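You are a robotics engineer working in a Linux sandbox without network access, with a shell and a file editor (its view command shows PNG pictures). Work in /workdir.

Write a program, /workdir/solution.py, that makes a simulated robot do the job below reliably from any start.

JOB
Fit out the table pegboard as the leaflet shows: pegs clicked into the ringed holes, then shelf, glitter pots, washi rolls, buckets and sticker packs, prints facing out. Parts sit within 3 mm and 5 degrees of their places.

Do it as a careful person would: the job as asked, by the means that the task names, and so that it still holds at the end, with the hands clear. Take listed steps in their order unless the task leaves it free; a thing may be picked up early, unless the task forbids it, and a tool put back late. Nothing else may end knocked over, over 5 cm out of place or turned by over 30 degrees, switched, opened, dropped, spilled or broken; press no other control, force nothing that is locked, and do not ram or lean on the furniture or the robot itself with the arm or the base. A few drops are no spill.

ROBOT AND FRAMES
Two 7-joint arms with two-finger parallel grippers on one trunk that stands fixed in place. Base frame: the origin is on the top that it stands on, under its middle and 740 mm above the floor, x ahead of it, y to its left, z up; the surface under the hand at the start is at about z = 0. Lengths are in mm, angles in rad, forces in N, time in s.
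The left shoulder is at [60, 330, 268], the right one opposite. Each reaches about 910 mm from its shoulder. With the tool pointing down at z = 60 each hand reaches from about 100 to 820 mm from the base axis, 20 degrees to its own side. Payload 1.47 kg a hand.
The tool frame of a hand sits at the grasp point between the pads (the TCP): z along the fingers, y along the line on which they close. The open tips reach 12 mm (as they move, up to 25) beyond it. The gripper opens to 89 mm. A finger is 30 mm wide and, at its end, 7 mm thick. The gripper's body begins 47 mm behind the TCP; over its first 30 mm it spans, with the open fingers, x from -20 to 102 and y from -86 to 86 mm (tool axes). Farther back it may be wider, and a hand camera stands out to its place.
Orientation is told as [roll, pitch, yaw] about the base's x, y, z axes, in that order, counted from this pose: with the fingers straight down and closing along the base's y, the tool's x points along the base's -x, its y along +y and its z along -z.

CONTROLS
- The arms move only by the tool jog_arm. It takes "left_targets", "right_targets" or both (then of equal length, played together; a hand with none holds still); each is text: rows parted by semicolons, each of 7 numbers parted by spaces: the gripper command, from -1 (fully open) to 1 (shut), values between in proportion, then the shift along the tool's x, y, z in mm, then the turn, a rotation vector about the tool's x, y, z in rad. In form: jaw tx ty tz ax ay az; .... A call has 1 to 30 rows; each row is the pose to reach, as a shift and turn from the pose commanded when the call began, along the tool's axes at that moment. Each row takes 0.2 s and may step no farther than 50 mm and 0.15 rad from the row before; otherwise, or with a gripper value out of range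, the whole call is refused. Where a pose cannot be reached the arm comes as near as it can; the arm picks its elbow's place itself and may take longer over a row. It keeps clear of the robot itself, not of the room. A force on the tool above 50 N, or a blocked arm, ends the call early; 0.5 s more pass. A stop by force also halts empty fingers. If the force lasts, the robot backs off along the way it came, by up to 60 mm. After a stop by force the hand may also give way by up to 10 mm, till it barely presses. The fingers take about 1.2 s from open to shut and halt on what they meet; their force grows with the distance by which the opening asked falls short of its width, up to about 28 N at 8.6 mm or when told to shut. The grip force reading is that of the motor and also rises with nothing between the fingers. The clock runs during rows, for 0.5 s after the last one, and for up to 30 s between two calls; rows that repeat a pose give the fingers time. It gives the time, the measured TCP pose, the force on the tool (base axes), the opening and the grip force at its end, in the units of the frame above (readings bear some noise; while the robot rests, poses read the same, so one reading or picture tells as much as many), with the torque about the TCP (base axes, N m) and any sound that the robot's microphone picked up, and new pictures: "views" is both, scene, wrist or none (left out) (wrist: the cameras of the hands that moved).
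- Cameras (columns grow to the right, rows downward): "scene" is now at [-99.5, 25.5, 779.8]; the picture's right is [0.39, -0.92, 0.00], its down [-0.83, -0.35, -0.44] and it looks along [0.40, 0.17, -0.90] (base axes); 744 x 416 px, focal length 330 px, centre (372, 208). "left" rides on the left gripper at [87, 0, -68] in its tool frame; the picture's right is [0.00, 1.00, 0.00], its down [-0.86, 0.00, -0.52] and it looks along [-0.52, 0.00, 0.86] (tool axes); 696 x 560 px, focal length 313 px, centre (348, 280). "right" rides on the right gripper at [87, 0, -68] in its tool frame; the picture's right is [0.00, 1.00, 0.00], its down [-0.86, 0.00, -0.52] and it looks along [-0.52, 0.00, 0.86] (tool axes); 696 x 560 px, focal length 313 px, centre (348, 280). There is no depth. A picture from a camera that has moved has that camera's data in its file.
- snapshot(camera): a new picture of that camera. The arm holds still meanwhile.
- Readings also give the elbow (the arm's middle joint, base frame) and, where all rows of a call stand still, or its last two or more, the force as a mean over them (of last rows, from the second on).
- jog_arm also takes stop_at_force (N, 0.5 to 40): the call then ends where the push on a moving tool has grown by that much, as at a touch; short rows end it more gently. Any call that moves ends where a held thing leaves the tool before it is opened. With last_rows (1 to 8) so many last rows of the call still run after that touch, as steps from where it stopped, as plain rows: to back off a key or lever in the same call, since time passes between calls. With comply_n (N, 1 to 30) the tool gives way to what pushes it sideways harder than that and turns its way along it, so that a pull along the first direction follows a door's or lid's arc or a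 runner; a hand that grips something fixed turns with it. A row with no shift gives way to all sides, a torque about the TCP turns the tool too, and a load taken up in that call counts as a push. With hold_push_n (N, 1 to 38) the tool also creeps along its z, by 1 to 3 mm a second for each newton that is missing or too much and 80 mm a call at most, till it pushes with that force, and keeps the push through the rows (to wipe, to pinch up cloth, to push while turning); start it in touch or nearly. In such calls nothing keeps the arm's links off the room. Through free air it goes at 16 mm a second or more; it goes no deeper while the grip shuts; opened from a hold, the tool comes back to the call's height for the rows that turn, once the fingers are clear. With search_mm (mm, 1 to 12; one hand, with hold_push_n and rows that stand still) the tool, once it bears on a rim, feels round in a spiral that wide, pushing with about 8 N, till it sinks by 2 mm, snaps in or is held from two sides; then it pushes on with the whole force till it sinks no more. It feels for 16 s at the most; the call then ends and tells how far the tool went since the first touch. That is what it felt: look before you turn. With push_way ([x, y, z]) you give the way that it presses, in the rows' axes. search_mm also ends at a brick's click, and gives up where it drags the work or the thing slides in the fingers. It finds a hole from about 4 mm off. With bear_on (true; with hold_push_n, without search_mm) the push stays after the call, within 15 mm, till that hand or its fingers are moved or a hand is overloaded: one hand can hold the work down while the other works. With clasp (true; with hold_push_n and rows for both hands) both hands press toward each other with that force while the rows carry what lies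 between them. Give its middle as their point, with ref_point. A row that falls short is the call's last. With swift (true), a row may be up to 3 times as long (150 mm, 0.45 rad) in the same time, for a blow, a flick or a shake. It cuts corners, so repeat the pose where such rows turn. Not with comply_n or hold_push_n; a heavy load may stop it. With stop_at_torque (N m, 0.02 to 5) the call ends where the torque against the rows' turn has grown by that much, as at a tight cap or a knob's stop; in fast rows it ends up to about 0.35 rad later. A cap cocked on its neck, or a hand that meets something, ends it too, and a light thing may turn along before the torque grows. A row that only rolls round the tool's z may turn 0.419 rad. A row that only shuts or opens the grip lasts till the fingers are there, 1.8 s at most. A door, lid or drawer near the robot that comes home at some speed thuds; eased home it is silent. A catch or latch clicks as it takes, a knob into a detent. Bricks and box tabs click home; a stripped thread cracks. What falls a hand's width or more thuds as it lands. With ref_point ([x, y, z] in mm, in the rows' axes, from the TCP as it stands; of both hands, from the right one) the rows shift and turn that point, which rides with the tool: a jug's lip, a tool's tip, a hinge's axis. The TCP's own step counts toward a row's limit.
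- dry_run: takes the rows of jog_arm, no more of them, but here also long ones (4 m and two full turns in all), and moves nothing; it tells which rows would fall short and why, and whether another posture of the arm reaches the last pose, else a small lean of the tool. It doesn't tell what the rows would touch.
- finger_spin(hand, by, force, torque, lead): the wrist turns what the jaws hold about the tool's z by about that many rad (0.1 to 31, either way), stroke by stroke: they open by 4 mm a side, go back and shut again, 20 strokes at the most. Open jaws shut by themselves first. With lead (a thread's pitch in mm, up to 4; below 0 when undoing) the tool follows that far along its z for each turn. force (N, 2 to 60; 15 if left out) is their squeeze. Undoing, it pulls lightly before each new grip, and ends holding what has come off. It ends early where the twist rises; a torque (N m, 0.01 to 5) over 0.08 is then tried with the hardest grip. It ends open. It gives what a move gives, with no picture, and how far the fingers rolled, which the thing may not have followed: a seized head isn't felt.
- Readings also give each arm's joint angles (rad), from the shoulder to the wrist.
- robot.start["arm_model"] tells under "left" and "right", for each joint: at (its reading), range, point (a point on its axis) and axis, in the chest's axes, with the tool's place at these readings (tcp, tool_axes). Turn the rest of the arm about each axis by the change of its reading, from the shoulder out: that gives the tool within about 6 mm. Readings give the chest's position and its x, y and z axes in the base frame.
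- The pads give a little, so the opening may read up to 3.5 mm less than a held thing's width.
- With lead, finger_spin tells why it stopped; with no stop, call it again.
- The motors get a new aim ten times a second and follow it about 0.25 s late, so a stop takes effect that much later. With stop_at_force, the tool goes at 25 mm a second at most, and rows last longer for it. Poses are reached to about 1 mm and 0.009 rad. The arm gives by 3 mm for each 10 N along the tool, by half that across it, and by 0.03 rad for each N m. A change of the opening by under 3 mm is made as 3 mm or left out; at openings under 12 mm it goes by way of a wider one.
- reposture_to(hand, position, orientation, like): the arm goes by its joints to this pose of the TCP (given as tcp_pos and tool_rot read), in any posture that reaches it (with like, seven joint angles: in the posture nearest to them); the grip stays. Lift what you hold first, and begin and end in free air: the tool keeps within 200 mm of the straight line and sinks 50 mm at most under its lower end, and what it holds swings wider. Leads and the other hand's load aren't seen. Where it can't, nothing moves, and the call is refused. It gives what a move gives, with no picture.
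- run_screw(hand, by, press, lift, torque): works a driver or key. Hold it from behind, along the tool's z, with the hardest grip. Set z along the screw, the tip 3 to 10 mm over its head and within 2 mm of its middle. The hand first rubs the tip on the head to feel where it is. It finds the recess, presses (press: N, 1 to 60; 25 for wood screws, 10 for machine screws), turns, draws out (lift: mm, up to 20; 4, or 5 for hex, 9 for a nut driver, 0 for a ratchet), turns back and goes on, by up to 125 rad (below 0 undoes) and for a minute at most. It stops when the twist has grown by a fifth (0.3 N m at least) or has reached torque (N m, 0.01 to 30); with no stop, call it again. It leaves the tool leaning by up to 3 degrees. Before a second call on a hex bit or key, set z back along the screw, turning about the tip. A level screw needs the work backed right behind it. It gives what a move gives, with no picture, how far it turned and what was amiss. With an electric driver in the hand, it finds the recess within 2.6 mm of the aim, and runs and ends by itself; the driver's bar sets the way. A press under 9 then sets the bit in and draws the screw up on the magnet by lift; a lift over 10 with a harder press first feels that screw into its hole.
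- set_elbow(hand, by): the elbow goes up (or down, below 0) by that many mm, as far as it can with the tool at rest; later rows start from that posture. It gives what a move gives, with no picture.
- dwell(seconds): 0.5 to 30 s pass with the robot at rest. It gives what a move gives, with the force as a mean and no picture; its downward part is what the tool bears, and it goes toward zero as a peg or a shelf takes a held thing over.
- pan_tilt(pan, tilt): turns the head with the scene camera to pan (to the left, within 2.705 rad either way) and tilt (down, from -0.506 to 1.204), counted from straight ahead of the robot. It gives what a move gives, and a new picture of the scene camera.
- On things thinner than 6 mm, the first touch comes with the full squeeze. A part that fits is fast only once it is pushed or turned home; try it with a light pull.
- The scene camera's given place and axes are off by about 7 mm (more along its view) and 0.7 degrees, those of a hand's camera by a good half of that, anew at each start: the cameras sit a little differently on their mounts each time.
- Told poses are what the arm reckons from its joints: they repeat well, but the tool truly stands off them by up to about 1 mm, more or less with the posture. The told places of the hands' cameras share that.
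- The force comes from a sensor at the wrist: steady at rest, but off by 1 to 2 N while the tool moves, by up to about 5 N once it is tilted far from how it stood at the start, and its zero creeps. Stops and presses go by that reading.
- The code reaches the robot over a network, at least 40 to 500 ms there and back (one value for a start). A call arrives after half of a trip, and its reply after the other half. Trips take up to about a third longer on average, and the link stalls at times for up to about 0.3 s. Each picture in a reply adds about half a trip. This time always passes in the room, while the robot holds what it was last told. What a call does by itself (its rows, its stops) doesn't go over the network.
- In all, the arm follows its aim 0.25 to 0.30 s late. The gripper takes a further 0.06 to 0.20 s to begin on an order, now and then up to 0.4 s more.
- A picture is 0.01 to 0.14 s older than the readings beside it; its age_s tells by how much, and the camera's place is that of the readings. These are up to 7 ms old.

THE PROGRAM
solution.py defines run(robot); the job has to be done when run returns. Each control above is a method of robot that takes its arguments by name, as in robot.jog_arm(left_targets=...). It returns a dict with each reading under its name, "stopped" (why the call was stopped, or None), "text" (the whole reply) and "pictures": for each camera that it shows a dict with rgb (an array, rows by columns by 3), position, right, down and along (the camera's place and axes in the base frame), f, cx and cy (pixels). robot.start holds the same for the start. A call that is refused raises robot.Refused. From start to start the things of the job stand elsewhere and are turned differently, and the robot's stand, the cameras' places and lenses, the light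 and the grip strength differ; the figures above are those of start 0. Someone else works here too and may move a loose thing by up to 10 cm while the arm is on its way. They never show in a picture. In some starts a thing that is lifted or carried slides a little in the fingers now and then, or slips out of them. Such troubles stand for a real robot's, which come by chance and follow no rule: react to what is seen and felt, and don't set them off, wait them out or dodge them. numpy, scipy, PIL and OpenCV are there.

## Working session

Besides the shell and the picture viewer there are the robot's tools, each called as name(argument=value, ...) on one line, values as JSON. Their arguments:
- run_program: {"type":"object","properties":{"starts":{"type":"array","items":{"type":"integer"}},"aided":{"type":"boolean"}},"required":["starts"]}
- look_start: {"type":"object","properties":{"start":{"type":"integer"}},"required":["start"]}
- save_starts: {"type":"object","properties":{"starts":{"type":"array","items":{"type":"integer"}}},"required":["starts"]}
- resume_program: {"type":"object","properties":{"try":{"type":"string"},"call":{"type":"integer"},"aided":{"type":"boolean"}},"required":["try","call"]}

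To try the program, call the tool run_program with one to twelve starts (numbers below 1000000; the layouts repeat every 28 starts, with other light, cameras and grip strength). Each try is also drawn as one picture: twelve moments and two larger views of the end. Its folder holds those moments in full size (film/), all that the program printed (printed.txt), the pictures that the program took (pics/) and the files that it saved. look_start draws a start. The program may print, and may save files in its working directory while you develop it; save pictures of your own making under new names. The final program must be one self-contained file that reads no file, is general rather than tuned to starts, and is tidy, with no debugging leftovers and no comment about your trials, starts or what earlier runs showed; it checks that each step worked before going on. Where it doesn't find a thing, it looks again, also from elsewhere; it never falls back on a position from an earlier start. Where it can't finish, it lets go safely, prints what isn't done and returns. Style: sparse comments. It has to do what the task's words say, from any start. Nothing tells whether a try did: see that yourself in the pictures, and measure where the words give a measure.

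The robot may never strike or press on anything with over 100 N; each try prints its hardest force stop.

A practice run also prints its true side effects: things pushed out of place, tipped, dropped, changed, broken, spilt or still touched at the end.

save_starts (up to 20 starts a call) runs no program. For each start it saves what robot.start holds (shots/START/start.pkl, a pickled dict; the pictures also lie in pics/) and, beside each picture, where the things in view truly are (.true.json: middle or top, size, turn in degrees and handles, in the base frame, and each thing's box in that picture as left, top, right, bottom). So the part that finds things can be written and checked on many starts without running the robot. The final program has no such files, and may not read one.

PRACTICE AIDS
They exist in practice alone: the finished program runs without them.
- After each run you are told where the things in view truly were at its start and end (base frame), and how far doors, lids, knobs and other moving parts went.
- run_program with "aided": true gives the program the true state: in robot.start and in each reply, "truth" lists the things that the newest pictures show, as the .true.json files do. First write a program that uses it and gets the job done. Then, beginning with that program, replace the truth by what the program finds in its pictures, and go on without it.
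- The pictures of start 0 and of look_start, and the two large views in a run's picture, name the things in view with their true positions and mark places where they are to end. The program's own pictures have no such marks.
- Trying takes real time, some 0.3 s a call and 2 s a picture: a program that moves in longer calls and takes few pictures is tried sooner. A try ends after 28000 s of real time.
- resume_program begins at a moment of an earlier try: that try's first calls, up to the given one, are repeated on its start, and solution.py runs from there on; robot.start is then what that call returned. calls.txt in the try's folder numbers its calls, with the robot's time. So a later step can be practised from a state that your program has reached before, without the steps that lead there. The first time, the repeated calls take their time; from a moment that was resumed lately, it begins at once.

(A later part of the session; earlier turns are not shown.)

```bash
cd /workdir && cat parts/50_sight.py parts/60_eyes.py
```

```text
# ---------------------------------------------------------------- seeing

# hue and its tolerance in degrees, saturation range, brightness range (white is 1)
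COLOURS = {
    "white": (0, 360, 0.0, 0.25, 0.5, 9), "dark": (0, 360, 0.0, 1.1, 0.0, 0.5), "yellow": (48, 14, 0.5, 1.1, 0.4, 9),
    "teal": (165, 30, 0.3, 1.1, 0.07, 9), "wood": (32, 8, 0.28, 0.82, 0.16, 9), "core": (0, 360, 0.0, 0.38, 0.4, 9),
    "gold": (37, 11, 0.76, 1.1, 0.14, 9), "pink": (340, 16, 0.3, 1.1, 0.14, 9), "blue": (220, 18, 0.5, 1.1, 0.1, 9),
    "black": (0, 360, 0.0, 1.1, 0.0, 0.22), "red": (3, 13, 0.5, 1.1, 0.09, 9), "vivid": (0, 360, 0.5, 1.1, 0.2, 9),
}
CELL = 4


def within(value, low, high, soft):
    return np.clip(np.minimum(value - low, high - value) / soft + 1, 0, 1)


def sample(image, uv):
    flat = (uv.reshape(-1, 2) - 0.5).astype(np.float32)
    flat = np.vstack([flat, np.zeros((-len(flat) % 1024 + 1024, 2), np.float32)]).reshape(-1, 1024, 2)
    values = cv2.remap(image, flat, None, cv2.INTER_LINEAR, borderMode=cv2.BORDER_REPLICATE)
    return values.reshape((-1,) + image.shape[2:])[:uv.size // 2].reshape(uv.shape[:-1] + image.shape[2:])


class View:
    """One picture with the pose of its camera, and what of it the robot hides."""

    def __init__(self, picture, camera, mount, white, body):
        self.camera = camera
        self.told = frame(picture["position"], picture["along"], np.array(picture["right"], float))
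        self.pose = self.told @ mount
        self.f, self.centre = picture["f"], np.array([picture["cx"], picture["cy"]], float)
        self.rgb = np.asarray(picture["rgb"])[..., :3]
        self.size = np.array(self.rgb.shape[1::-1])
        smooth = cv2.GaussianBlur(self.rgb.astype(np.float32), (0, 0), 0.7)
        self.slopes = [cv2.Sobel(smooth, cv2.CV_32F, i, 1 - i, ksize=3, scale=0.125) for i in (1, 0)]
        self.level = cv2.GaussianBlur(smooth.max(2), (0, 0), 2.0) + 30
        gx, gy = (g / self.level[..., None] for g in self.slopes)
        xx, xy, yy = (cv2.GaussianBlur((a * b).sum(2), (0, 0), 0.8) for a, b in ((gx, gx), (gx, gy), (gy, gy)))
        self.grain = np.dstack([xx - yy, 2 * xy]) / (xx + yy + 0.03 ** 2)[..., None]
        self.balance(white)
        self.body_depth = self.depth_of(placed(inv(self.pose), body))
        if camera in HANDS:
            self.body_depth[int(0.89 * len(self.body_depth)):] = 0

    def balance(self, white=None):
        smooth = cv2.GaussianBlur(self.rgb.astype(np.float32), (0, 0), 0.8)
        if white is None:
            least = smooth.min(2)
            white = np.median(smooth[(least > np.percentile(least, 75)) & (least <= np.percentile(least, 92))], 0)
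        self.hsv = cv2.cvtColor(smooth / np.float32(white), cv2.COLOR_RGB2HSV)
        contrast = self.level / cv2.blur(self.level, (41, 41))
        self.tints = {"dim": within(contrast, 0, 0.9, 0.12), "light": within(contrast, 1.05, 9, 0.12)}

    def depth_of(self, balls):
        u, v = np.meshgrid(*(np.arange(CELL / 2, n + CELL, CELL) for n in self.size))
        rays = unit(np.dstack([(u - self.centre[0]) / self.f, (v - self.centre[1]) / self.f, np.ones_like(u)])).astype(np.float32)
        balls = balls[(balls[:, 2] > -balls[:, 3] / 2) & (norm(balls[:, :3], axis=1) > balls[:, 3] + 22)].astype(np.float32)
        along = rays @ balls[:, :3].T
        hit = ((balls[:, :3] ** 2).sum(1) - along ** 2 < (balls[:, 3] + 1.5) ** 2) & (along > 0)
        return np.where(hit, along - 25, 1e4).min(2, initial=1e4)

    def tint(self, name):
        if name not in self.tints:
            hue, spread, pale, deep, dim, bright = COLOURS[name]
            h, s, v = np.moveaxis(self.hsv, 2, 0)
            self.tints[name] = (within(wrap(h - hue, 360), -spread, spread, 8) * within(s, pale, deep, 0.1)
                                * within(np.sqrt(v), np.sqrt(dim), np.sqrt(bright), 0.1)).astype(np.float32)
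        return self.tints[name]

    def pixels(self, points):
        return self.centre + self.f * points[..., :2] / np.maximum(points[..., 2:], 1)

    def shows(self, points, uv):
        """Whether points (camera frame) are in the picture and not behind the robot."""
        cell = (np.clip(uv, 0, self.size - 1) / CELL).astype(int)
        inside = (uv > 4).all(-1) & (uv < self.size - 4).all(-1) & (points[..., 2] > 20)
        return inside & (norm(points, axis=-1) < self.body_depth[cell[..., 1], cell[..., 0]])

    def sees(self, points):
        points = apply(inv(self.pose), points)
        return self.shows(points, self.pixels(points))

    def covered(self, points, solids):
        """Whether solids lie between points (base frame) and the camera."""
        if not solids or not len(points):
            return np.zeros(len(points), bool)
        to_eye = self.pose[:3, 3] - points
        along = np.minimum(np.r_[np.arange(6, 120, 5), np.arange(120, 330, 14)], norm(to_eye, axis=1)[:, None] - 25)
        rays = points[:, None] + unit(to_eye)[:, None] * along[..., None]
        return clearance(np.dstack([rays, 0 * along]), solids) < 0

    def trace(self, shape, T):
        """The outline of a shape at poses T (camera frame): its points, pixels, normals and what is in sight."""
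        local, tangents, facing = shape.outline(-np.einsum("nji,nj->ni", T[:, :3, :3], T[:, :3, 3]))
        points = apply(T, local)
        uv = self.pixels(points)
        way = unit(self.pixels(points + tangents @ np.swapaxes(T[:, :3, :3], 1, 2)) - uv)
        return local, points, uv, way[..., ::-1] * (1, -1), facing & self.shows(points, uv)

    def outline_match(self, shape, poses, solids=()):
        _, points, uv, normal, seen = self.trace(shape, inv(self.pose) @ poses)
        if solids:
            seen &= ~self.covered(apply(self.pose, points[0]), solids)
        grain = sample(self.grain, uv)
        match = grain[..., 0] * (normal[..., 0] ** 2 - normal[..., 1] ** 2) + 2 * grain[..., 1] * normal.prod(-1)
        return np.array([(np.maximum(match, 0) ** 2 * seen).mean(1), seen.mean(1)])

    def colour_match(self, shape, colour, poses, solids=()):
        """For each of the shape's colours, how much of it is right and how much is in sight."""
        T, sums = inv(self.pose) @ poses, []
        for label, rows in shape.patches.items():
            name, points = label.split()[0], apply(T, rows[:, :3])
            uv = self.pixels(points)
            seen = self.shows(points, uv) & (np.einsum("nij,pj,npi->np", T[:, :3, :3], rows[:, 3:], unit(points), optimize=True) < -0.25)
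            if solids:
                seen &= ~self.covered(apply(self.pose, points[0]), solids)
            match = sample(self.tint(colour if name in ("own", "other") else name), uv)
            sums.append([((1 - match if name == "other" else match) * seen).mean(1), seen.mean(1)])
        return np.array(sums)

    def edge_offsets(self, uv, normal, reach):
        """How far along each normal the likeliest edge lies (pixels), and how clear it is."""
        steps = np.linspace(-1, 1, 21)
        way = normal[..., ::-1] * (1, -1)
        at = uv[:, None, None] + (normal * reach[:, None])[:, None, None] * steps[:, None, None] + way[:, None, None] * [[-1.3], [0], [1.3]]
        slope = sum(sample(g, at).mean(2) * normal[:, i, None, None] for i, g in enumerate(self.slopes))
        slope = norm(slope, axis=2)
        strength = slope / sample(self.level, uv)[:, None]
        strength = strength / (strength + 0.03)
        peaks = (slope[:, 1:-1] >= slope[:, :-2]) & (slope[:, 1:-1] > slope[:, 2:])
        merit = peaks * strength[:, 1:-1] ** 2 * np.exp(-steps[1:-1] ** 2)
        n, k = np.arange(len(uv)), merit.argmax(1) + 1
        before, top, after = slope[n, k - 1], slope[n, k], slope[n, k + 1]
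        fraction = np.clip(0.5 * (before - after) / (before - 2 * top + after - 1e-9), -0.5, 0.5)
        return (steps[k] + fraction * 0.1) * reach, strength[n, k] ** 2 * peaks.any(1)


def nudge(x):
    return shift(x[:3]) @ turn(x[3:])


def adjust(sights, sigma, reaches, solids=(), start=0.0):
    """Values x, spread by sigma about zero, that lay outlines on edges. A sight is (view, shape, x -> pose in the camera)."""
    sigma = np.array(sigma, float)
    x, hidden = start / sigma, {}
    for reach in reaches:
        rows = []
        for n, (view, shape, place) in enumerate(sights):
            T = place(x * sigma)
            local, points, uv, normal, seen = (v[0] for v in view.trace(shape, T[None]))
            if n not in hidden:
                hidden[n] = view.covered(apply(view.pose, points), solids)
            local, points, uv, normal = (v[seen & ~hidden[n]] for v in (local, points, uv, normal))
            if len(uv) < 4:
                continue
            span = np.maximum(reach * view.f / points[:, 2], 2.0)
            offset, clear = view.edge_offsets(uv, normal, span)
            slopes = [((view.pixels(apply(place((x + d) * sigma), local)) - uv) * normal).sum(1) * 100 for d in np.eye(len(x)) / 100]
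            rows.append(np.column_stack([offset, clear * min(1, 120 / len(uv)), span, *slopes]))
        if not rows:
            break
        rows = np.vstack(rows)
        offset, clear, span, J = *rows[:, :3].T, rows[:, 3:]
        step = 0 * x
        for scale in (0.6, 0.4, 0.3, 0.25):
            weight = clear / (1 + ((offset - J @ step) / (scale * span)) ** 2) ** 2
            step = np.linalg.solve(J.T * weight @ J + np.eye(len(x)), J.T * weight @ offset - x)
        x = x + step
    return x * sigma


def fit(shape, pose, views, sigma, axes=np.eye(4), reaches=(5, 3, 1.5, 0.8, 0.8), solids=(), start=None):
    """The pose near the given one that suits the views best; sigma is its spread along and about the given axes."""
    pivot = shift(pose[:3, 3] - axes[:3, 3]) @ axes

    def changed(x):
        return pivot @ nudge(x) @ inv(pivot) @ pose

    sights = [(view, shape, lambda x, view=view: inv(view.pose) @ changed(x)) for view in views]
    first = np.eye(4) if start is None else inv(pivot) @ start @ inv(pose) @ pivot
    return changed(adjust(sights, sigma, reaches, solids, np.r_[first[:3, 3], rotvec_of(first)]))


def likeness(shape, colour, poses, views, outline=True, solids=()):
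    """How well a thing at each pose explains the views, by its colours and its outline: 0 to 1."""
    scores = []
    for some in np.array_split(poses, len(poses) // 4000 + 1):
        right, seen = np.swapaxes(sum(view.colour_match(shape, colour, some, solids) for view in views), 0, 1)
        score = ((right + 0.01) / (seen + 0.03)).prod(0) ** (1 / len(right))
        if outline:
            right, seen = sum(view.outline_match(shape, some, solids) for view in views)
            score = np.sqrt(score * right / (seen + 0.04))
        scores.append(score)
    return np.concatenate(scores)


def jitter(poses, sigma, copies, random, axes=np.eye(4)):
    poses = np.repeat(poses, copies, 0)
    noise = random.normal(0, 1, (len(poses), 6)) * sigma
    noise[::copies] = 0
    poses[:, :3, 3] += noise[:, :3] @ axes[:3, :3].T
    poses[:, :3, :3] = Rotation.from_rotvec(noise[:, 3:] @ axes[:3, :3].T).as_matrix() @ poses[:, :3, :3]
    return poses


def locate(shape, colour, seeds, views, sigma, axes=np.eye(4), solids=(), count=3):
    """The likeliest poses near any of the seeds, as (likeness, pose), best first."""
    random, sigma = np.random.default_rng(0), np.array(sigma, float)
    poses = seeds[np.argsort(-likeness(shape, colour, seeds, views, False))[:900]]
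    for keep, scale in ((150, 0.6), (60, 0.3), (200, 0)):
        poses = poses[np.argsort(-likeness(shape, colour, poses, views))[:keep]]
        if scale:
            poses = jitter(poses, sigma * scale, 6, random, axes)
    found = []
    while len(poses) and len(found) < count:
        pose = fit(shape, poses[0], views, sigma, axes, (3, 2, 1.2, 0.8, 0.8), solids)
        found.append((likeness(shape, colour, pose[None], views, True, solids)[0], pose))
        apart = norm(apply(poses, shape.edges[::7, :3]).mean(1) - apply(poses[0], shape.edges[::7, :3]).mean(0), axis=1)
        poses = poses[apart > 8]
    return sorted(found, key=lambda f: -f[0])


def relocate(shape, colour, pose, views, sigma, axes=np.eye(4), solids=(), count=900):
    """(likeness, pose) of a thing that is thought to be at pose, give or take sigma."""
    seeds = jitter(pose[None], np.array(sigma), count, np.random.default_rng(0), axes)
    starts = seeds[np.argsort(-likeness(shape, colour, seeds, views))[:4]]
    poses = np.array([fit(shape, pose, views, sigma, axes, reaches, solids, start)
                      for start, reaches in [(pose, (4, 2.5, 1.5, 0.8, 0.8))] + [(T, (2, 1.2, 0.8, 0.8)) for T in starts]])
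    scores = [likeness(shape, colour, T[None], views, True, solids)[0] for T in poses]
    return max(scores), poses[np.argmax(scores)]


def spread_over(xs, ys, zs, yaws, rest=np.eye(4)):
    grid = np.array(list(itertools.product(xs, ys, zs)), float).reshape(-1, 3)
    poses = np.tile(np.array([turn(Z * yaw) @ rest for yaw in yaws]), (len(grid), 1, 1))
    poses[:, :3, 3] += np.repeat(grid, len(yaws), 0)
    return poses



# ---------------------------------------------------------------- looking

SIGHT_TILT = turn(-X * 12 * DEG)
BOARD_SPREAD = np.array([8, 8, 4, 0.002, 0.002, 0.05])


def towards(azimuth, elevation):
    return heading(azimuth * DEG) * np.cos(elevation * DEG) + Z * np.sin(elevation * DEG)


class Eyes:
    """Takes pictures, and knows the board and how the hands' cameras truly sit."""

    def __init__(self, rig):
        self.rig = rig
        self.mount = dict.fromkeys(("scene", *HANDS), np.eye(4))
        self.white = dict.fromkeys(("scene", *HANDS))
        self.told = {}
        for hand in HANDS:
            picture = rig.now["pictures"][hand]
            self.told[hand] = inv(rig.tool(hand)) @ frame(picture["position"], picture["along"], np.array(picture["right"], float))
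        self.board, self.sightings = None, []

    def view(self, camera, picture=None):
        if picture is None:
            self.rig.come_to_rest()
            picture = self.rig.call("snapshot", camera=camera)["pictures"][camera]
        body = np.vstack([self.rig.body(hand, balls=hand_balls(self.rig.opening(hand))) for hand in HANDS])
        return View(picture, camera, self.mount[camera], self.white[camera], body)

    def aim(self, hand, target, eyes, costs=0.0, rolls=range(0, 360, 45)):
        """The easiest move that shows the target to the hand's camera from one of the given places."""
        paths, prices = [], []
        for eye, cost in zip(eyes, np.zeros(len(eyes)) + costs):
            upright = frame(eye, target - eye, np.cross(target - eye, Z + 0.01 * X))
            for roll in rolls:
                paths.append([upright @ turn(Z * roll * DEG) @ SIGHT_TILT @ inv(self.told[hand])])
                prices.append(cost)
        return self.rig.choose(hand, paths, self.rig.tool_balls(hand), 25, costs=np.array(prices))

    def look(self, move):
        if move is None:
            raise Trouble("no place to look from")
        self.rig.travel(move.hand, move.first, move.path[0])
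        return self.view(move.hand)

    def look_from(self, target, elevations, distance=340.0, azimuths=range(0, 360, 45), hands=None):
        """A picture of a spot, by the hand that is nearer to it; the first elevation is the best."""
        options = list(itertools.product(azimuths, elevations))
        eyes = [target + towards(a, e) * distance for a, e in options]
        for hand in hands or sorted(HANDS, key=lambda h: norm(SHOULDER[h] - target) - 120 * self.rig.parked(OTHER[h])):
            try:
                self.rig.make_way(hand)
                return self.look(self.aim(hand, target, eyes, [abs(elevations[0] - e) / 20 for _, e in options]))
            except Trouble:
                continue
        return None

    def look_beside(self, hand):
        """A second picture from a short way to the side, for depth."""
        rig, tool = self.rig, self.rig.tool(hand)
        sides = sorted((1, -1), key=lambda s: s * tool[0, 1])
        for side, (aside, up) in itertools.product(sides, ((80, 0), (80, 35), (55, 0), (55, 50))):
            T = shift(up * Z) @ tool @ shift(side * aside * Y)
            if rig.hand_room(line([tool, T])[2:], rig.tool_balls(hand)).min() > 10 and rig.can_follow(hand, [T]):
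                rig.jog(hand, [T])
                view = self.view(hand)
                rig.jog(hand, [tool])
                return view
        return None

    def look_across(self, hand, points, hiders):
        """A picture, by the other hand, of points that lie at this hand's fingers."""
        rig, target = self.rig, points.mean(0)
        ways = np.array([towards(a, e) for a in range(116, 245, 16) for e in (12, 26, 40, 54, 68)])
        rays = columns((points[:, None] + ways[:, None, None] * np.r_[8:60:7, 60:230:20][:, None]).reshape(-1, 3), 0)
        rays = rays.reshape(len(ways), len(points), -1, 4)
        body = rig.body(hand, balls=hand_balls(rig.opening(hand)))
        hidden = np.array([np.minimum(ball_gap(some, body) - 3, clearance(some, hiders)) < 0 for some in rays]).mean(1)
        costs = 5 * hidden + 5 * np.maximum(0.65 - abs(ways @ rig.tool(hand)[:3, 1]), 0)
        options = [(way, cost, d) for way, cost in zip(ways, costs) if cost < costs.min() + 3 for d in (230, 320, 430)]
        try:
            return self.look(self.aim(OTHER[hand], target, [target + way * d for way, _, d in options], [c + d / 120 for _, c, d in options]))
        except Trouble:
            return None

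    def put_board(self, pose):
        self.board = pose
        self.rig.solids["board"] = BOARD.at(pose)
        self.rig.solids["surroundings"] = [(pose @ T, half, False) for T, half, _ in (BACK_WALL, LEAFLET, CLOTHES)]

    def find_board(self):
        seeds = spread_over(np.arange(440, 700, 8), np.arange(-400, 600, 8), [LOWEST_ROW], np.array([-8, 0, 8]) * DEG)
        picture = self.rig.now["pictures"]["scene"]
        for pan in (0.0, 0.4, -0.4, None):
            likely, pose = locate(BOARD_AFAR, "yellow", seeds, [self.view("scene", picture)], BOARD_SPREAD, count=1)[0]
            if likely > 0.4:
                pose[2, 3] = LOWEST_ROW
                return self.put_board(pose)
            if pan is None:
                raise Trouble("the pegboard was not found")
            picture = self.rig.call("pan_tilt", pan=pan, tilt=1.0)["pictures"]["scene"]

    def sight(self, view, guess=None, hiders=()):
        """Where a hand's view shows the board. Each good sighting betters the board's pose and the cameras' mounts."""
        guess = self.board if guess is None else guess
        holes = apply(guess, HOLES)
        seen = view.sees(holes) & (unit(holes - view.pose[:3, 3]) @ guess[:3, 0] > 0.25) & ~view.covered(holes, hiders)
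        if seen.sum() < 5:
            return None
        pose = fit(BOARD, guess, [view], (3, 3, 3, 0.01, 0.01, 0.01), guess, (3, 2, 1.2, 0.8, 0.8), hiders)
        if likeness(BOARD, None, pose[None], [view], True, hiders)[0] < 0.45:
            return None
        in_camera = inv(view.pose) @ pose
        focus = np.average(HOLES[seen], 0, norm(holes[seen] - view.pose[:3, 3], axis=1) ** -4)
        self.sightings.append((view.camera, view.told, in_camera, focus))
        self.calibrate()
        view.pose = view.told @ self.mount[view.camera]
        return view.pose @ in_camera

    def anchor(self, view, hiders):
        """Sets a view right by the board that it shows; returns what takes true poses to those that its arm tells."""
        board = self.sight(view, hiders=hiders)
        error = np.eye(4) if board is None else board @ inv(self.board)
        view.pose = inv(error) @ view.pose
        return error

    def calibrate(self):
        start = shift((*self.board[:2, 3], LOWEST_ROW))
        sigma = np.r_[200, 200, 0.3, 0.0005, 0.0005, 0.1, np.tile([2.5, 2.5, 3.5, 0.005, 0.005, 0.005], 2)]

        def unpack(x):
            board, left, right = map(nudge, (x * sigma).reshape(3, 6))
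            return start @ board, {"left": left, "right": right}

        def misses(x):
            board, mount = unpack(x)
            errors = np.array([inv(board) @ told @ mount[hand] @ in_camera for hand, told, in_camera, _ in self.sightings])
            shifts = [apply(error, focus) - focus for error, (*_, focus) in zip(errors, self.sightings)]
            return np.r_[np.ravel(shifts) / 0.6, rotvec_of(errors).ravel() / 0.002, x]

        board, mount = unpack(least_squares(misses, np.zeros(18), loss="soft_l1", f_scale=2, x_scale="jac", ftol=1e-4).x)
        self.put_board(board)
        self.mount.update(mount)

    def study_board(self, hand):
        """Looks at the board from unlike poses, and takes white from its stripes."""
        target = apply(self.board, hole(3, 1.4))
        target[1] += np.clip(SHOULDER[hand][1] - target[1], -90, 90)
        shades = []
        for azimuth, elevation, rolls in ((215, 25, (-70, -90)), (180, 40, (0, 180)), (145, 25, (70, 90)), (180, 25, (0, 45, -45)), (180, 55, (0, 180))):
            options = list(itertools.product((0, 15, -15, 30, -30, 50, -50), (0, 15, 30), (260, 330, 420)))
            eyes = [target + towards(azimuth + a, elevation + e) * d for a, e, d in options]
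            costs = [abs(a) / 15 + e / 20 + (d - 260) / 100 for a, e, d in options]
            try:
                view = self.look(self.aim(hand, target, eyes, costs, rolls))
            except Trouble:
                continue
            seeds = self.board @ spread_over(np.arange(-28, 29, 4), np.arange(-168, 169, 4), (-5, 0, 5), [0])
            pose = self.sight(view, locate(BOARD, None, seeds, [view], (4, 4, 4, 0.01, 0.01, 0.02), count=1)[0][1])
            if pose is not None:
                spots = apply(pose, BOARD.patches["white"][:, :3])
                shades.append(sample(view.rgb, view.pixels(apply(inv(view.pose), spots[view.sees(spots)]))))
            if len(shades) == 3:
                break
        if not shades:
            raise Trouble(f"the {hand} camera does not see the pegboard")
        self.white[hand] = np.median(np.vstack(shades), 0)
```

```bash
cd /workdir && cat parts/70_stock.py parts/80_plan.py
```

```text
# ---------------------------------------------------------------- what lies where

class Thing:
    """Something on the table. A part has a place: its pose on the board, or on the shelf for a pot."""

    def __init__(self, name, kind, colour=None, place=None, needs=()):
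        self.name, self.kind, self.colour, self.place, self.needs = name, kind, colour, place, needs
        self.pose = self.last_seen = self.socket = None
        self.fallen = self.hung = self.done = False
        self.misses = self.mends = 0
        self.trouble = "what it rests on is not in place"

    def may_pass(self):
        """Whether it goes from hand to hand rather than by way of the table."""
        return self.kind in (PEG, SHELF, PACK) or self.fallen


def leaflet():
    """The parts, step by step."""
    def on(column, row, out, up, pose):
        return shift(hole(column, row) + (-out, 0, up)) @ pose

    across = turn(-Z * np.pi / 2)
    pegs = {ring: Thing(f"peg {n + 1}", PEG, "wood", on(*ring, PEG_OUT - 42.5, 0, OUT_OF_BOARD)) for n, ring in enumerate(RINGED)}
    shelf = Thing("shelf", SHELF, "wood", on(1, 2, 32, 9.5, across), [pegs[0, 2], pegs[2, 2]])
    pots = [Thing(f"{colour} pot", POT, colour, shift((x, 0, 24.5)), [shelf]) for colour, x in (("gold", -60), ("pink", 0), ("blue", 60))]
    rolls = [Thing(f"{colour} roll", ROLL, colour, on(n, 0, 32.5, -8.8, OUT_OF_BOARD), [pegs[n, 0]])
             for n, colour in enumerate(("black", "pink", "teal"))]
    buckets = [Thing(f"{colour} bucket", BUCKET, colour, on(n, 1, 44.3, -39, across), [pegs[n, 1]]) for colour, n in (("teal", 4), ("red", 6))]
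    packs = [Thing(f"{name} pack", PACK, colour, on(n, 3, 29.7, -35.5, across), [pegs[n, 3]])
             for name, colour, n in (("star", "black", 4), ("dot", "white", 6))]
    return [*pegs.values(), shelf, *pots, *rolls, *buckets, *packs]


PEG_OUT, BLOCK_SURE = 66.6, 0.5
RESTING = np.array([4, 4, 0.3, 0.006, 0.006, 0.1])
LEANING = np.array([4, 4, 2.5, 0.04, 0.04, 0.1])
FALLEN = np.array([4, 4, 3, 0.08, 0.08, 0.1])


class Stock:
    """Finds the things on the table and keeps the model of the room up to date."""

    def __init__(self, rig, eyes):
        self.rig, self.eyes = rig, eyes
        self.trays = self.peg_tray, self.rack_tray = Thing("peg tray", PEG_TRAY), Thing("rack tray", RACK_TRAY)
        self.parts = leaflet()
        self.shelf = self.of(SHELF)[0]
        for peg, socket in zip(self.of(PEG), SOCKETS):
            peg.socket = socket

    def of(self, kind):
        return [part for part in self.parts if part.kind is kind]

    def in_block(self):
        return [part for part in self.parts if part.socket is not None]

    def goal(self, part):
        return (self.shelf.pose if part.kind is POT else self.eyes.board) @ part.place

    def note(self, thing, pose):
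        """Records where a thing is; None for one that is in the hand or lost."""
        thing.pose = pose
        thing.last_seen = thing.last_seen if pose is None else pose[:3, 3]
        self.rig.solids[thing.name] = [] if pose is None else thing.kind.at(pose)
        self.rig.solids["floors"] = [TABLE] + [box(t.pose, (*TRAY_INSIDE * 2, TRAY_FLOOR * 2)) for t in self.trays if t.pose is not None]
        if thing is self.peg_tray:
            for peg in self.in_block():
                self.note(peg, None if pose is None else pose @ peg.socket)

    def floor(self, points):
        height = np.zeros(len(points))
        for tray in self.trays:
            if tray.pose is not None:
                height[(abs(apply(inv(tray.pose), points)[:, :2]) < TRAY_INSIDE).all(1)] = TRAY_FLOOR
        if self.peg_tray.pose is not None:
            height[(abs(apply(inv(self.peg_tray.pose @ BLOCK), points)[:, :2]) < 60).all(1)] = BLOCK_TOP
        return height

    def hiders(self, *things):
        return self.rig.room(("floors", "surroundings", "unknown", "board", *(thing.name for thing in (*things, *self.trays))))

    def spots(self, spacing, around=None, radius=None):
        """A grid over the top in front of the board, off the robot and the fixed things."""
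        points = np.array(list(itertools.product(np.arange(-660, 0, spacing), np.arange(-640, 640, spacing), [-LOWEST_ROW])))
        points = apply(self.eyes.board, points)
        keep = points[:, 0] > -60
        if around is not None:
            keep &= norm(points[:, :2] - around[:2], axis=1) < radius
        fixed = TRUNK[:1] + list(COLUMN.values()) + self.rig.solids["surroundings"]
        return points[keep & (clearance(columns(points + 20 * Z, 0)[:, None], fixed) > 0)]

    def seeds(self, thing, around=None, radius=None):
        """The poses in which a thing may rest."""
        kind, special = thing.kind, []
        if kind is PACK and self.rack_tray.pose is not None:
            leans = [turn(Z * yaw) @ turn(-X * 7 * DEG) @ shift(47.5 * Z) for yaw in (0, np.pi)]
            special = [self.rack_tray.pose @ RACK @ shift((x, y, 0)) @ T for x in range(-80, 81, 4) for y in (-3, 0, 3) for T in leans]
        if kind is PEG and self.peg_tray.pose is not None:
            special = [self.peg_tray.pose @ socket for socket in SOCKETS]
        rests = np.reshape(kind.rests + (kind.falls if thing.fallen else []), (-1, 4, 4))
        points = self.spots(kind.spacing, around, radius)
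        if thing not in self.trays:
            points[:, 2] = self.floor(points)
            points = points[clearance(columns(points + 14 * Z, 0)[:, None], self.hiders(thing)) > 0]
        poses = np.tile(rests, (len(points), 1, 1))
        poses[:, :3, 3] += np.repeat(points, len(rests), 0)
        return np.vstack([poses, np.reshape(special, (-1, 4, 4))])

    @staticmethod
    def spread(thing):
        return FALLEN if thing.fallen else LEANING if thing.kind in (SHELF, PACK) else RESTING

    def find(self, thing, views, around=None, radius=None):
        """Looks for a thing in the views; notes it and says so where it is found."""
        kind, hiders, spread, seeds = thing.kind, self.hiders(thing), self.spread(thing), self.seeds(thing, around, radius)
        for likely, pose in locate(kind, thing.colour, seeds, views, spread, solids=hiders) if len(seeds) and views else []:
            if kind is BUCKET:
                turned = pose @ spins(72)[:36]
                pose = turned[likeness(kind, thing.colour, turned, views).argmax()]
                likely, pose = relocate(kind, thing.colour, pose, views, spread / 2, solids=hiders)
            if likely > kind.sure and (thing in self.trays or clearance(placed(pose, kind.load * (1, 1, 1, 0)), hiders) > 0):
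                self.note(thing, pose)
                return True
        return False

    def missing(self):
        things = [*self.trays, self.shelf, *self.of(ROLL), *self.of(BUCKET), *self.of(POT), *self.of(PACK)]
        return [thing for thing in things if thing.pose is None]

    def sweep(self, things, views, looks):
        """Looks over more and more of the table till the things are found."""
        unseen = self.spots(50)
        for look in range(looks + 1):
            things = [thing for thing in things if not self.find(thing, views)]
            if not things or look == looks:
                break
            shown = sum(view.sees(unseen) / np.maximum(norm(unseen - view.pose[:3, 3], axis=1) / 400, 1) ** 4 for view in views)
            need = np.exp(-2 * shown - (norm(apply(inv(self.eyes.board), unseen)[:, :2] + (300, 0), axis=1) / 520) ** 4)
            target = unseen[(np.exp(-(norm(unseen[:, None] - unseen, axis=2) / 110) ** 2) @ need).argmax()]
            view = self.eyes.look_from(target, (70, 55, 88))
            views = views + [view] if view else views
            unseen = unseen if view else unseen[norm(unseen - target, axis=1) > 120]

    def survey(self):
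        rig, eyes = self.rig, self.eyes
        eyes.find_board()
        rig.solids["unknown"] = [box(shift((400, 0, 0)), (900, 3000, 230))]
        views = []
        for hand in ("right", "left"):
            rig.make_way(hand)
            eyes.study_board(hand)
            for out in (190, 400):
                target = apply(eyes.board, (-out, 260 * SIDE[hand], 15 - LOWEST_ROW))
                views += filter(None, [eyes.look_from(target, (88, 75, 62), hands=[hand])])
        for view in views:
            view.pose = view.told @ eyes.mount[view.camera]
        self.sweep(self.missing(), views, 5)
        del rig.solids["unknown"]

    def seek(self, thing):
        """Looks for a lost thing, first near where it was and then all over; checks on the rest in the same views."""
        thing = thing if thing.socket is None else self.peg_tray
        self.note(thing, None)
        views = []
        if thing.last_seen is not None:
            spots = self.spots(20)
            spots = spots[spots[:, 0] < self.eyes.board[0, 3] - 70]
            around = spots[norm(spots - thing.last_seen, axis=1).argmin()]
            for elevations, radius in (((88, 75, 62), 0), ((55, 45, 65), 170), ((42, 55, 70), 330)):
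                views += filter(None, [self.eyes.look_from(around, elevations, 300)])
                if radius and self.find(thing, views, around, radius):
                    break
                thing.fallen |= radius > 0 and thing not in self.trays
        self.review(views)
        if thing.pose is None:
            self.sweep([thing], views, 6)
        if thing.pose is None:
            raise Trouble("it is not to be found")
        if thing.kind is PEG and self.peg_tray.pose is not None:
            thing.socket = next((s for s in SOCKETS if norm((self.peg_tray.pose @ s - thing.pose)[:3, 3]) < 6), None)

    def review(self, views):
        """Looks afresh for the loose things that the views should show well, but do not."""
        for thing in (*self.trays, *self.parts):
            if thing.pose is None or thing.hung or thing.kind in (PEG, PACK):
                continue
            kind, hiders, points = thing.kind, self.hiders(thing), apply(thing.pose, thing.kind.edges[::2, :3])
            good = [view for view in views if norm(view.pose[:3, 3] - thing.pose[:3, 3]) < 380
                    and (view.sees(points) & ~view.covered(points, hiders)).mean() > 0.8]
            if (good and likeness(kind, thing.colour, thing.pose[None], good, True, hiders)[0] < 0.4
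                    and relocate(kind, thing.colour, thing.pose, good, self.spread(thing), solids=hiders)[0] < 0.4):
                self.find(thing, views, thing.pose[:3, 3], 170)

    def confirm_block(self, views):
        sockets = [inv(BLOCK) @ peg.socket for peg in self.in_block()]
        whole = Shape([rectangle(120, 120, BLOCK_TOP, 14)] + [moved(T, PEG.edges[:14]) for T in sockets],
                      {"wood": np.vstack([moved(T, PEG.patches["own"][6:]) for T in sockets])},
                      tubes=[np.c_[apply(T, PEG.tubes[3:, :3]), PEG.tubes[3:, 3:]] for T in sockets])
        likely, pose = relocate(whole, None, self.peg_tray.pose @ BLOCK, views, (2.5, 2.5, 0.4, 0.004, 0.004, 0.02),
                                solids=self.hiders(*self.in_block()))
        if likely > BLOCK_SURE:
            self.note(self.peg_tray, pose @ inv(BLOCK))
        return likely > BLOCK_SURE

    def confirm(self, part, views):
        """Fits a loose part afresh in close views; False where it is not there."""
        if part.socket is not None:
            return self.confirm_block(views)
        likely, pose = relocate(part.kind, part.colour, part.pose, views, self.spread(part) * 0.6, solids=self.hiders(part))
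        if likely > part.kind.sure - 0.1:
            self.note(part, pose)
        return likely > part.kind.sure - 0.1



# ---------------------------------------------------------------- choosing hands and grasps

Plan = namedtuple("Plan", "cost hand grasp move")
Meeting = namedtuple("Meeting", "cost give take grasp")
APPROACH, WITHDRAW, MARGIN = 75.0, 70.0, 0.8
MEETING_POSES = np.array([shift((x, y, 240)) @ spin @ T for x in (300, 370) for y in both(0, 90) for spin in spins(12)
                          for T in (np.eye(4), OVER, ON_SIDE, inv(ON_SIDE), turn(X * np.pi / 2), turn(-X * np.pi / 2))])


def back(T, distance):
    return T @ shift(-distance * Z)


class Planner:
    """Finds how a part gets from where it is to its place: in one hand, by passing it on, or by setting it down."""

    def __init__(self, rig, stock):
        self.rig, self.stock = rig, stock
        self.failed = []

    def parked(self, hand):
        return self.rig.barred(hand, self.rig.joints(hand) if self.rig.parked(hand) else PARK[hand], hand_balls(FULL_OPEN))

    def costs(self, hand, paths):
        """Paths like those that failed come last."""
        costs = np.zeros(len(paths))
        for failed_hand, T in self.failed:
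            alike = (norm(paths[:, :, :3, 3] - T[:3, 3], axis=2) < 15) & ((paths[:, :, :3, :3] * T[:3, :3]).sum((2, 3)) > 2.85)
            costs += 2.0 * alike.any(1) * (failed_hand == hand)
        return costs

    def pick_paths(self, part, grasp, pose=None):
        pose = part.pose if pose is None else pose
        up = pose[:3, 2] if pose[2, 2] > 0.95 else Z
        return np.array([[back(T, APPROACH), T, shift(up * part.kind.lift) @ T] for T in pose @ part.kind.twins @ grasp.pose])

    def place_paths(self, part, grasp):
        board = self.stock.eyes.board[:3, :3]
        tools = self.stock.goal(part) @ part.kind.lean @ part.kind.twins @ grasp.pose
        return np.array([[shift(board @ offset) @ T for offset in part.kind.entry] + [T, back(T, WITHDRAW)] for T in tools])

    def mend_paths(self, part, grasp):
        """Paths that take hold of a part on the board and raise it, or that press on a peg's end."""
        places = self.place_paths(part, grasp)
        if part.kind is PEG:
            return places[:, :2]
        tools = part.pose @ part.kind.lean @ part.kind.twins @ grasp.pose
        raised = shift(part.kind.entry[-1][2] * Z)
        return np.array([[back(T, APPROACH), T, raised @ T, *place[-3:]] for T, place in zip(tools, places)])

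    def move(self, hand, part, grasp, paths, near=None):
        return self.rig.choose(hand, paths, hand_balls(grasp.gape), MARGIN, [part.name], near, self.costs(hand, paths), self.parked(OTHER[hand]))

    def ranked(self, part, paths_of, ways):
        """Of some (cost, hand, grasp), those whose paths may do, the likeliest first."""
        rated = []
        for cost, hand, grasp in ways:
            paths = paths_of(part, grasp)
            guess = self.rig.rate(hand, paths, hand_balls(grasp.gape), MARGIN, [part.name], costs=self.costs(hand, paths))[1].min()
            rated.append((cost + guess, hand, grasp))
        return sorted((way for way in rated if np.isfinite(way[0])), key=lambda way: way[0])

    def plans(self, part, paths_of, ways, count):
        """So many of them that do, each with its move."""
        plans = (Plan(cost, hand, grasp, self.move(hand, part, grasp, paths_of(part, grasp))) for cost, hand, grasp in self.ranked(part, paths_of, ways))
        return itertools.islice((plan for plan in plans if plan.move), count)

    @staticmethod
    def ways(grasps):
        return [(grasp.cost, hand, grasp) for hand in HANDS for grasp in grasps]

    def placers(self, part):
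        return self.ranked(part, self.place_paths, self.ways(part.kind.grasps))

    def placing(self, hand, part, grasp, near=None):
        return self.move(hand, part, grasp, self.place_paths(part, grasp), near)

    def mending(self, part):
        plans = self.plans(part, self.mend_paths, self.ways(PRESSES if part.kind is PEG else part.kind.grasps), 4)
        return min(plans, key=lambda plan: plan.move.cost + plan.grasp.cost, default=None)

    def direct(self, part, pose, placers):
        best = None
        for guess, hand, grasp, pick in self.plans(part, partial(self.pick_paths, pose=pose), placers, 12):
            if best and guess > best.cost - 0.3:
                break
            place = self.placing(hand, part, grasp, pick.last)
            if place and (best is None or pick.cost + place.cost + grasp.cost < best.cost):
                best = Plan(pick.cost + place.cost + grasp.cost, hand, grasp, pick)
        return best

    def meeting(self, hand, part, grasp, placers):
        """Where and how the other hand can take the part over."""
        rig, taker, pairs = self.rig, OTHER[hand], []

        def swept(T, grasp):
            return [placed(back(T, d), hand_balls(grasp.gape if d else grasp.width)) for d in (0, 0.1, 28, 60)]

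        held = swept(grasp.pose, grasp)
        for cost, _, wanted in (way for way in placers if way[1] == taker):
            for T in part.kind.twins @ wanted.pose:
                taking = swept(T, wanted)
                room = min(ball_gap(np.vstack(held), taking[0]), ball_gap(held[0], np.vstack(taking)))
                if room > 4:
                    pairs.append((cost + max(14 - room, 0) / 5, wanted._replace(pose=T)))
        holding = np.vstack([hand_balls(grasp.gape), placed(inv(grasp.pose), part.kind.load)])
        for cost, wanted in sorted(pairs, key=lambda pair: pair[0])[:6]:
            tools = {hand: MEETING_POSES @ grasp.pose, taker: MEETING_POSES @ wanted.pose}
            awkward = sum(norm(T[:, :3, 3] - 247 * T[:, :3, 2] - SHOULDER[h], axis=1) / 200 + 2 * np.maximum(T[:, 2, 2] + 0.2, 0) for h, T in tools.items())
            easy = np.argsort(awkward + 0.8 * (MEETING_POSES[:, 2, 2] < 0.9))[:60]
            gives = np.array([[T, back(T, WITHDRAW)] for T in tools[hand][easy]])
            takes = np.array([[back(T, APPROACH), T] for T in tools[taker][easy]])
            guess = (rig.rate(hand, gives, holding, 25, [part.name], costs=self.costs(hand, gives))[1]
                     + rig.rate(taker, takes, hand_balls(wanted.gape), 25, [part.name], costs=self.costs(taker, takes))[1])
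            for n in np.argsort(guess)[:min(4, np.isfinite(guess).sum())]:
                give = rig.choose(hand, gives[n:n + 1], holding, 25, [part.name], other=self.parked(taker))
                take = give and rig.choose(taker, takes[n:n + 1], hand_balls(wanted.gape), 25, [part.name],
                                           other=rig.barred(hand, give.first, NO_LOAD))
                if take and self.placing(taker, part, wanted, take.last):
                    return Meeting(cost + give.cost + take.cost, give, take, wanted)
        return None

    def onward(self, part, pose, placers):
        """A pick from which the part goes to its place without being set down."""
        plan = self.direct(part, pose, placers)
        if plan or not part.may_pass():
            return plan
        takers = {hand for _, hand, _ in placers}
        givers = [way for way in self.ways(part.kind.grasps) if OTHER[way[1]] in takers]
        plans = self.plans(part, partial(self.pick_paths, pose=pose), givers, 8)
        return next((plan for plan in plans if self.meeting(plan.hand, part, plan.grasp, placers)), None)

    def staging(self, hand, part, grasp, placers=None):
        """A move that sets the part down on a free spot; with placers, on one from which it can go on."""
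        stock, kind = self.stock, part.kind
        spots = stock.spots(30)
        spots = spots[(spots[:, 0] > 150) & (spots[:, 0] < stock.eyes.board[0, 3] - 130)]
        spots[:, 2] = stock.floor(spots)
        poses = np.array([shift(spot) @ rest for spot in spots for rest in kind.stands])
        room = clearance(placed(poses, kind.load), self.rig.room(("floors", part.name)))
        far = np.max([norm(poses[:, :2, 3] - SHOULDER[h][:2], axis=1) for h in HANDS], 0)
        order = np.argsort(far / 100 + np.maximum(55 - room, 0) / 12 + 1e3 * (room < 14))[:(room >= 14).sum()]
        for _ in range(14):
            if not len(order):
                break
            pose = poses[order[0]]
            put = self.move(hand, part, grasp, self.pick_paths(part, grasp, pose)[:, ::-1])
            if put and (placers is None or self.onward(part, pose, placers)):
                return put
            alike = (norm(poses[order, :3, 3] - pose[:3, 3], axis=1) < 70) & (abs(poses[order, :3, 0] @ pose[:3, 0]) > 0.8)
            order = order[~alike]
        return None

    def fetching(self, part):
        """How to pick the part up."""
        placers = self.placers(part)
        plan = self.onward(part, part.pose, placers)
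        if plan or not placers:
            return plan
        plans = self.plans(part, self.pick_paths, self.ways(part.kind.grasps), 5)
        return next((plan for plan in plans if self.staging(plan.hand, part, plan.grasp, placers)), None)
```

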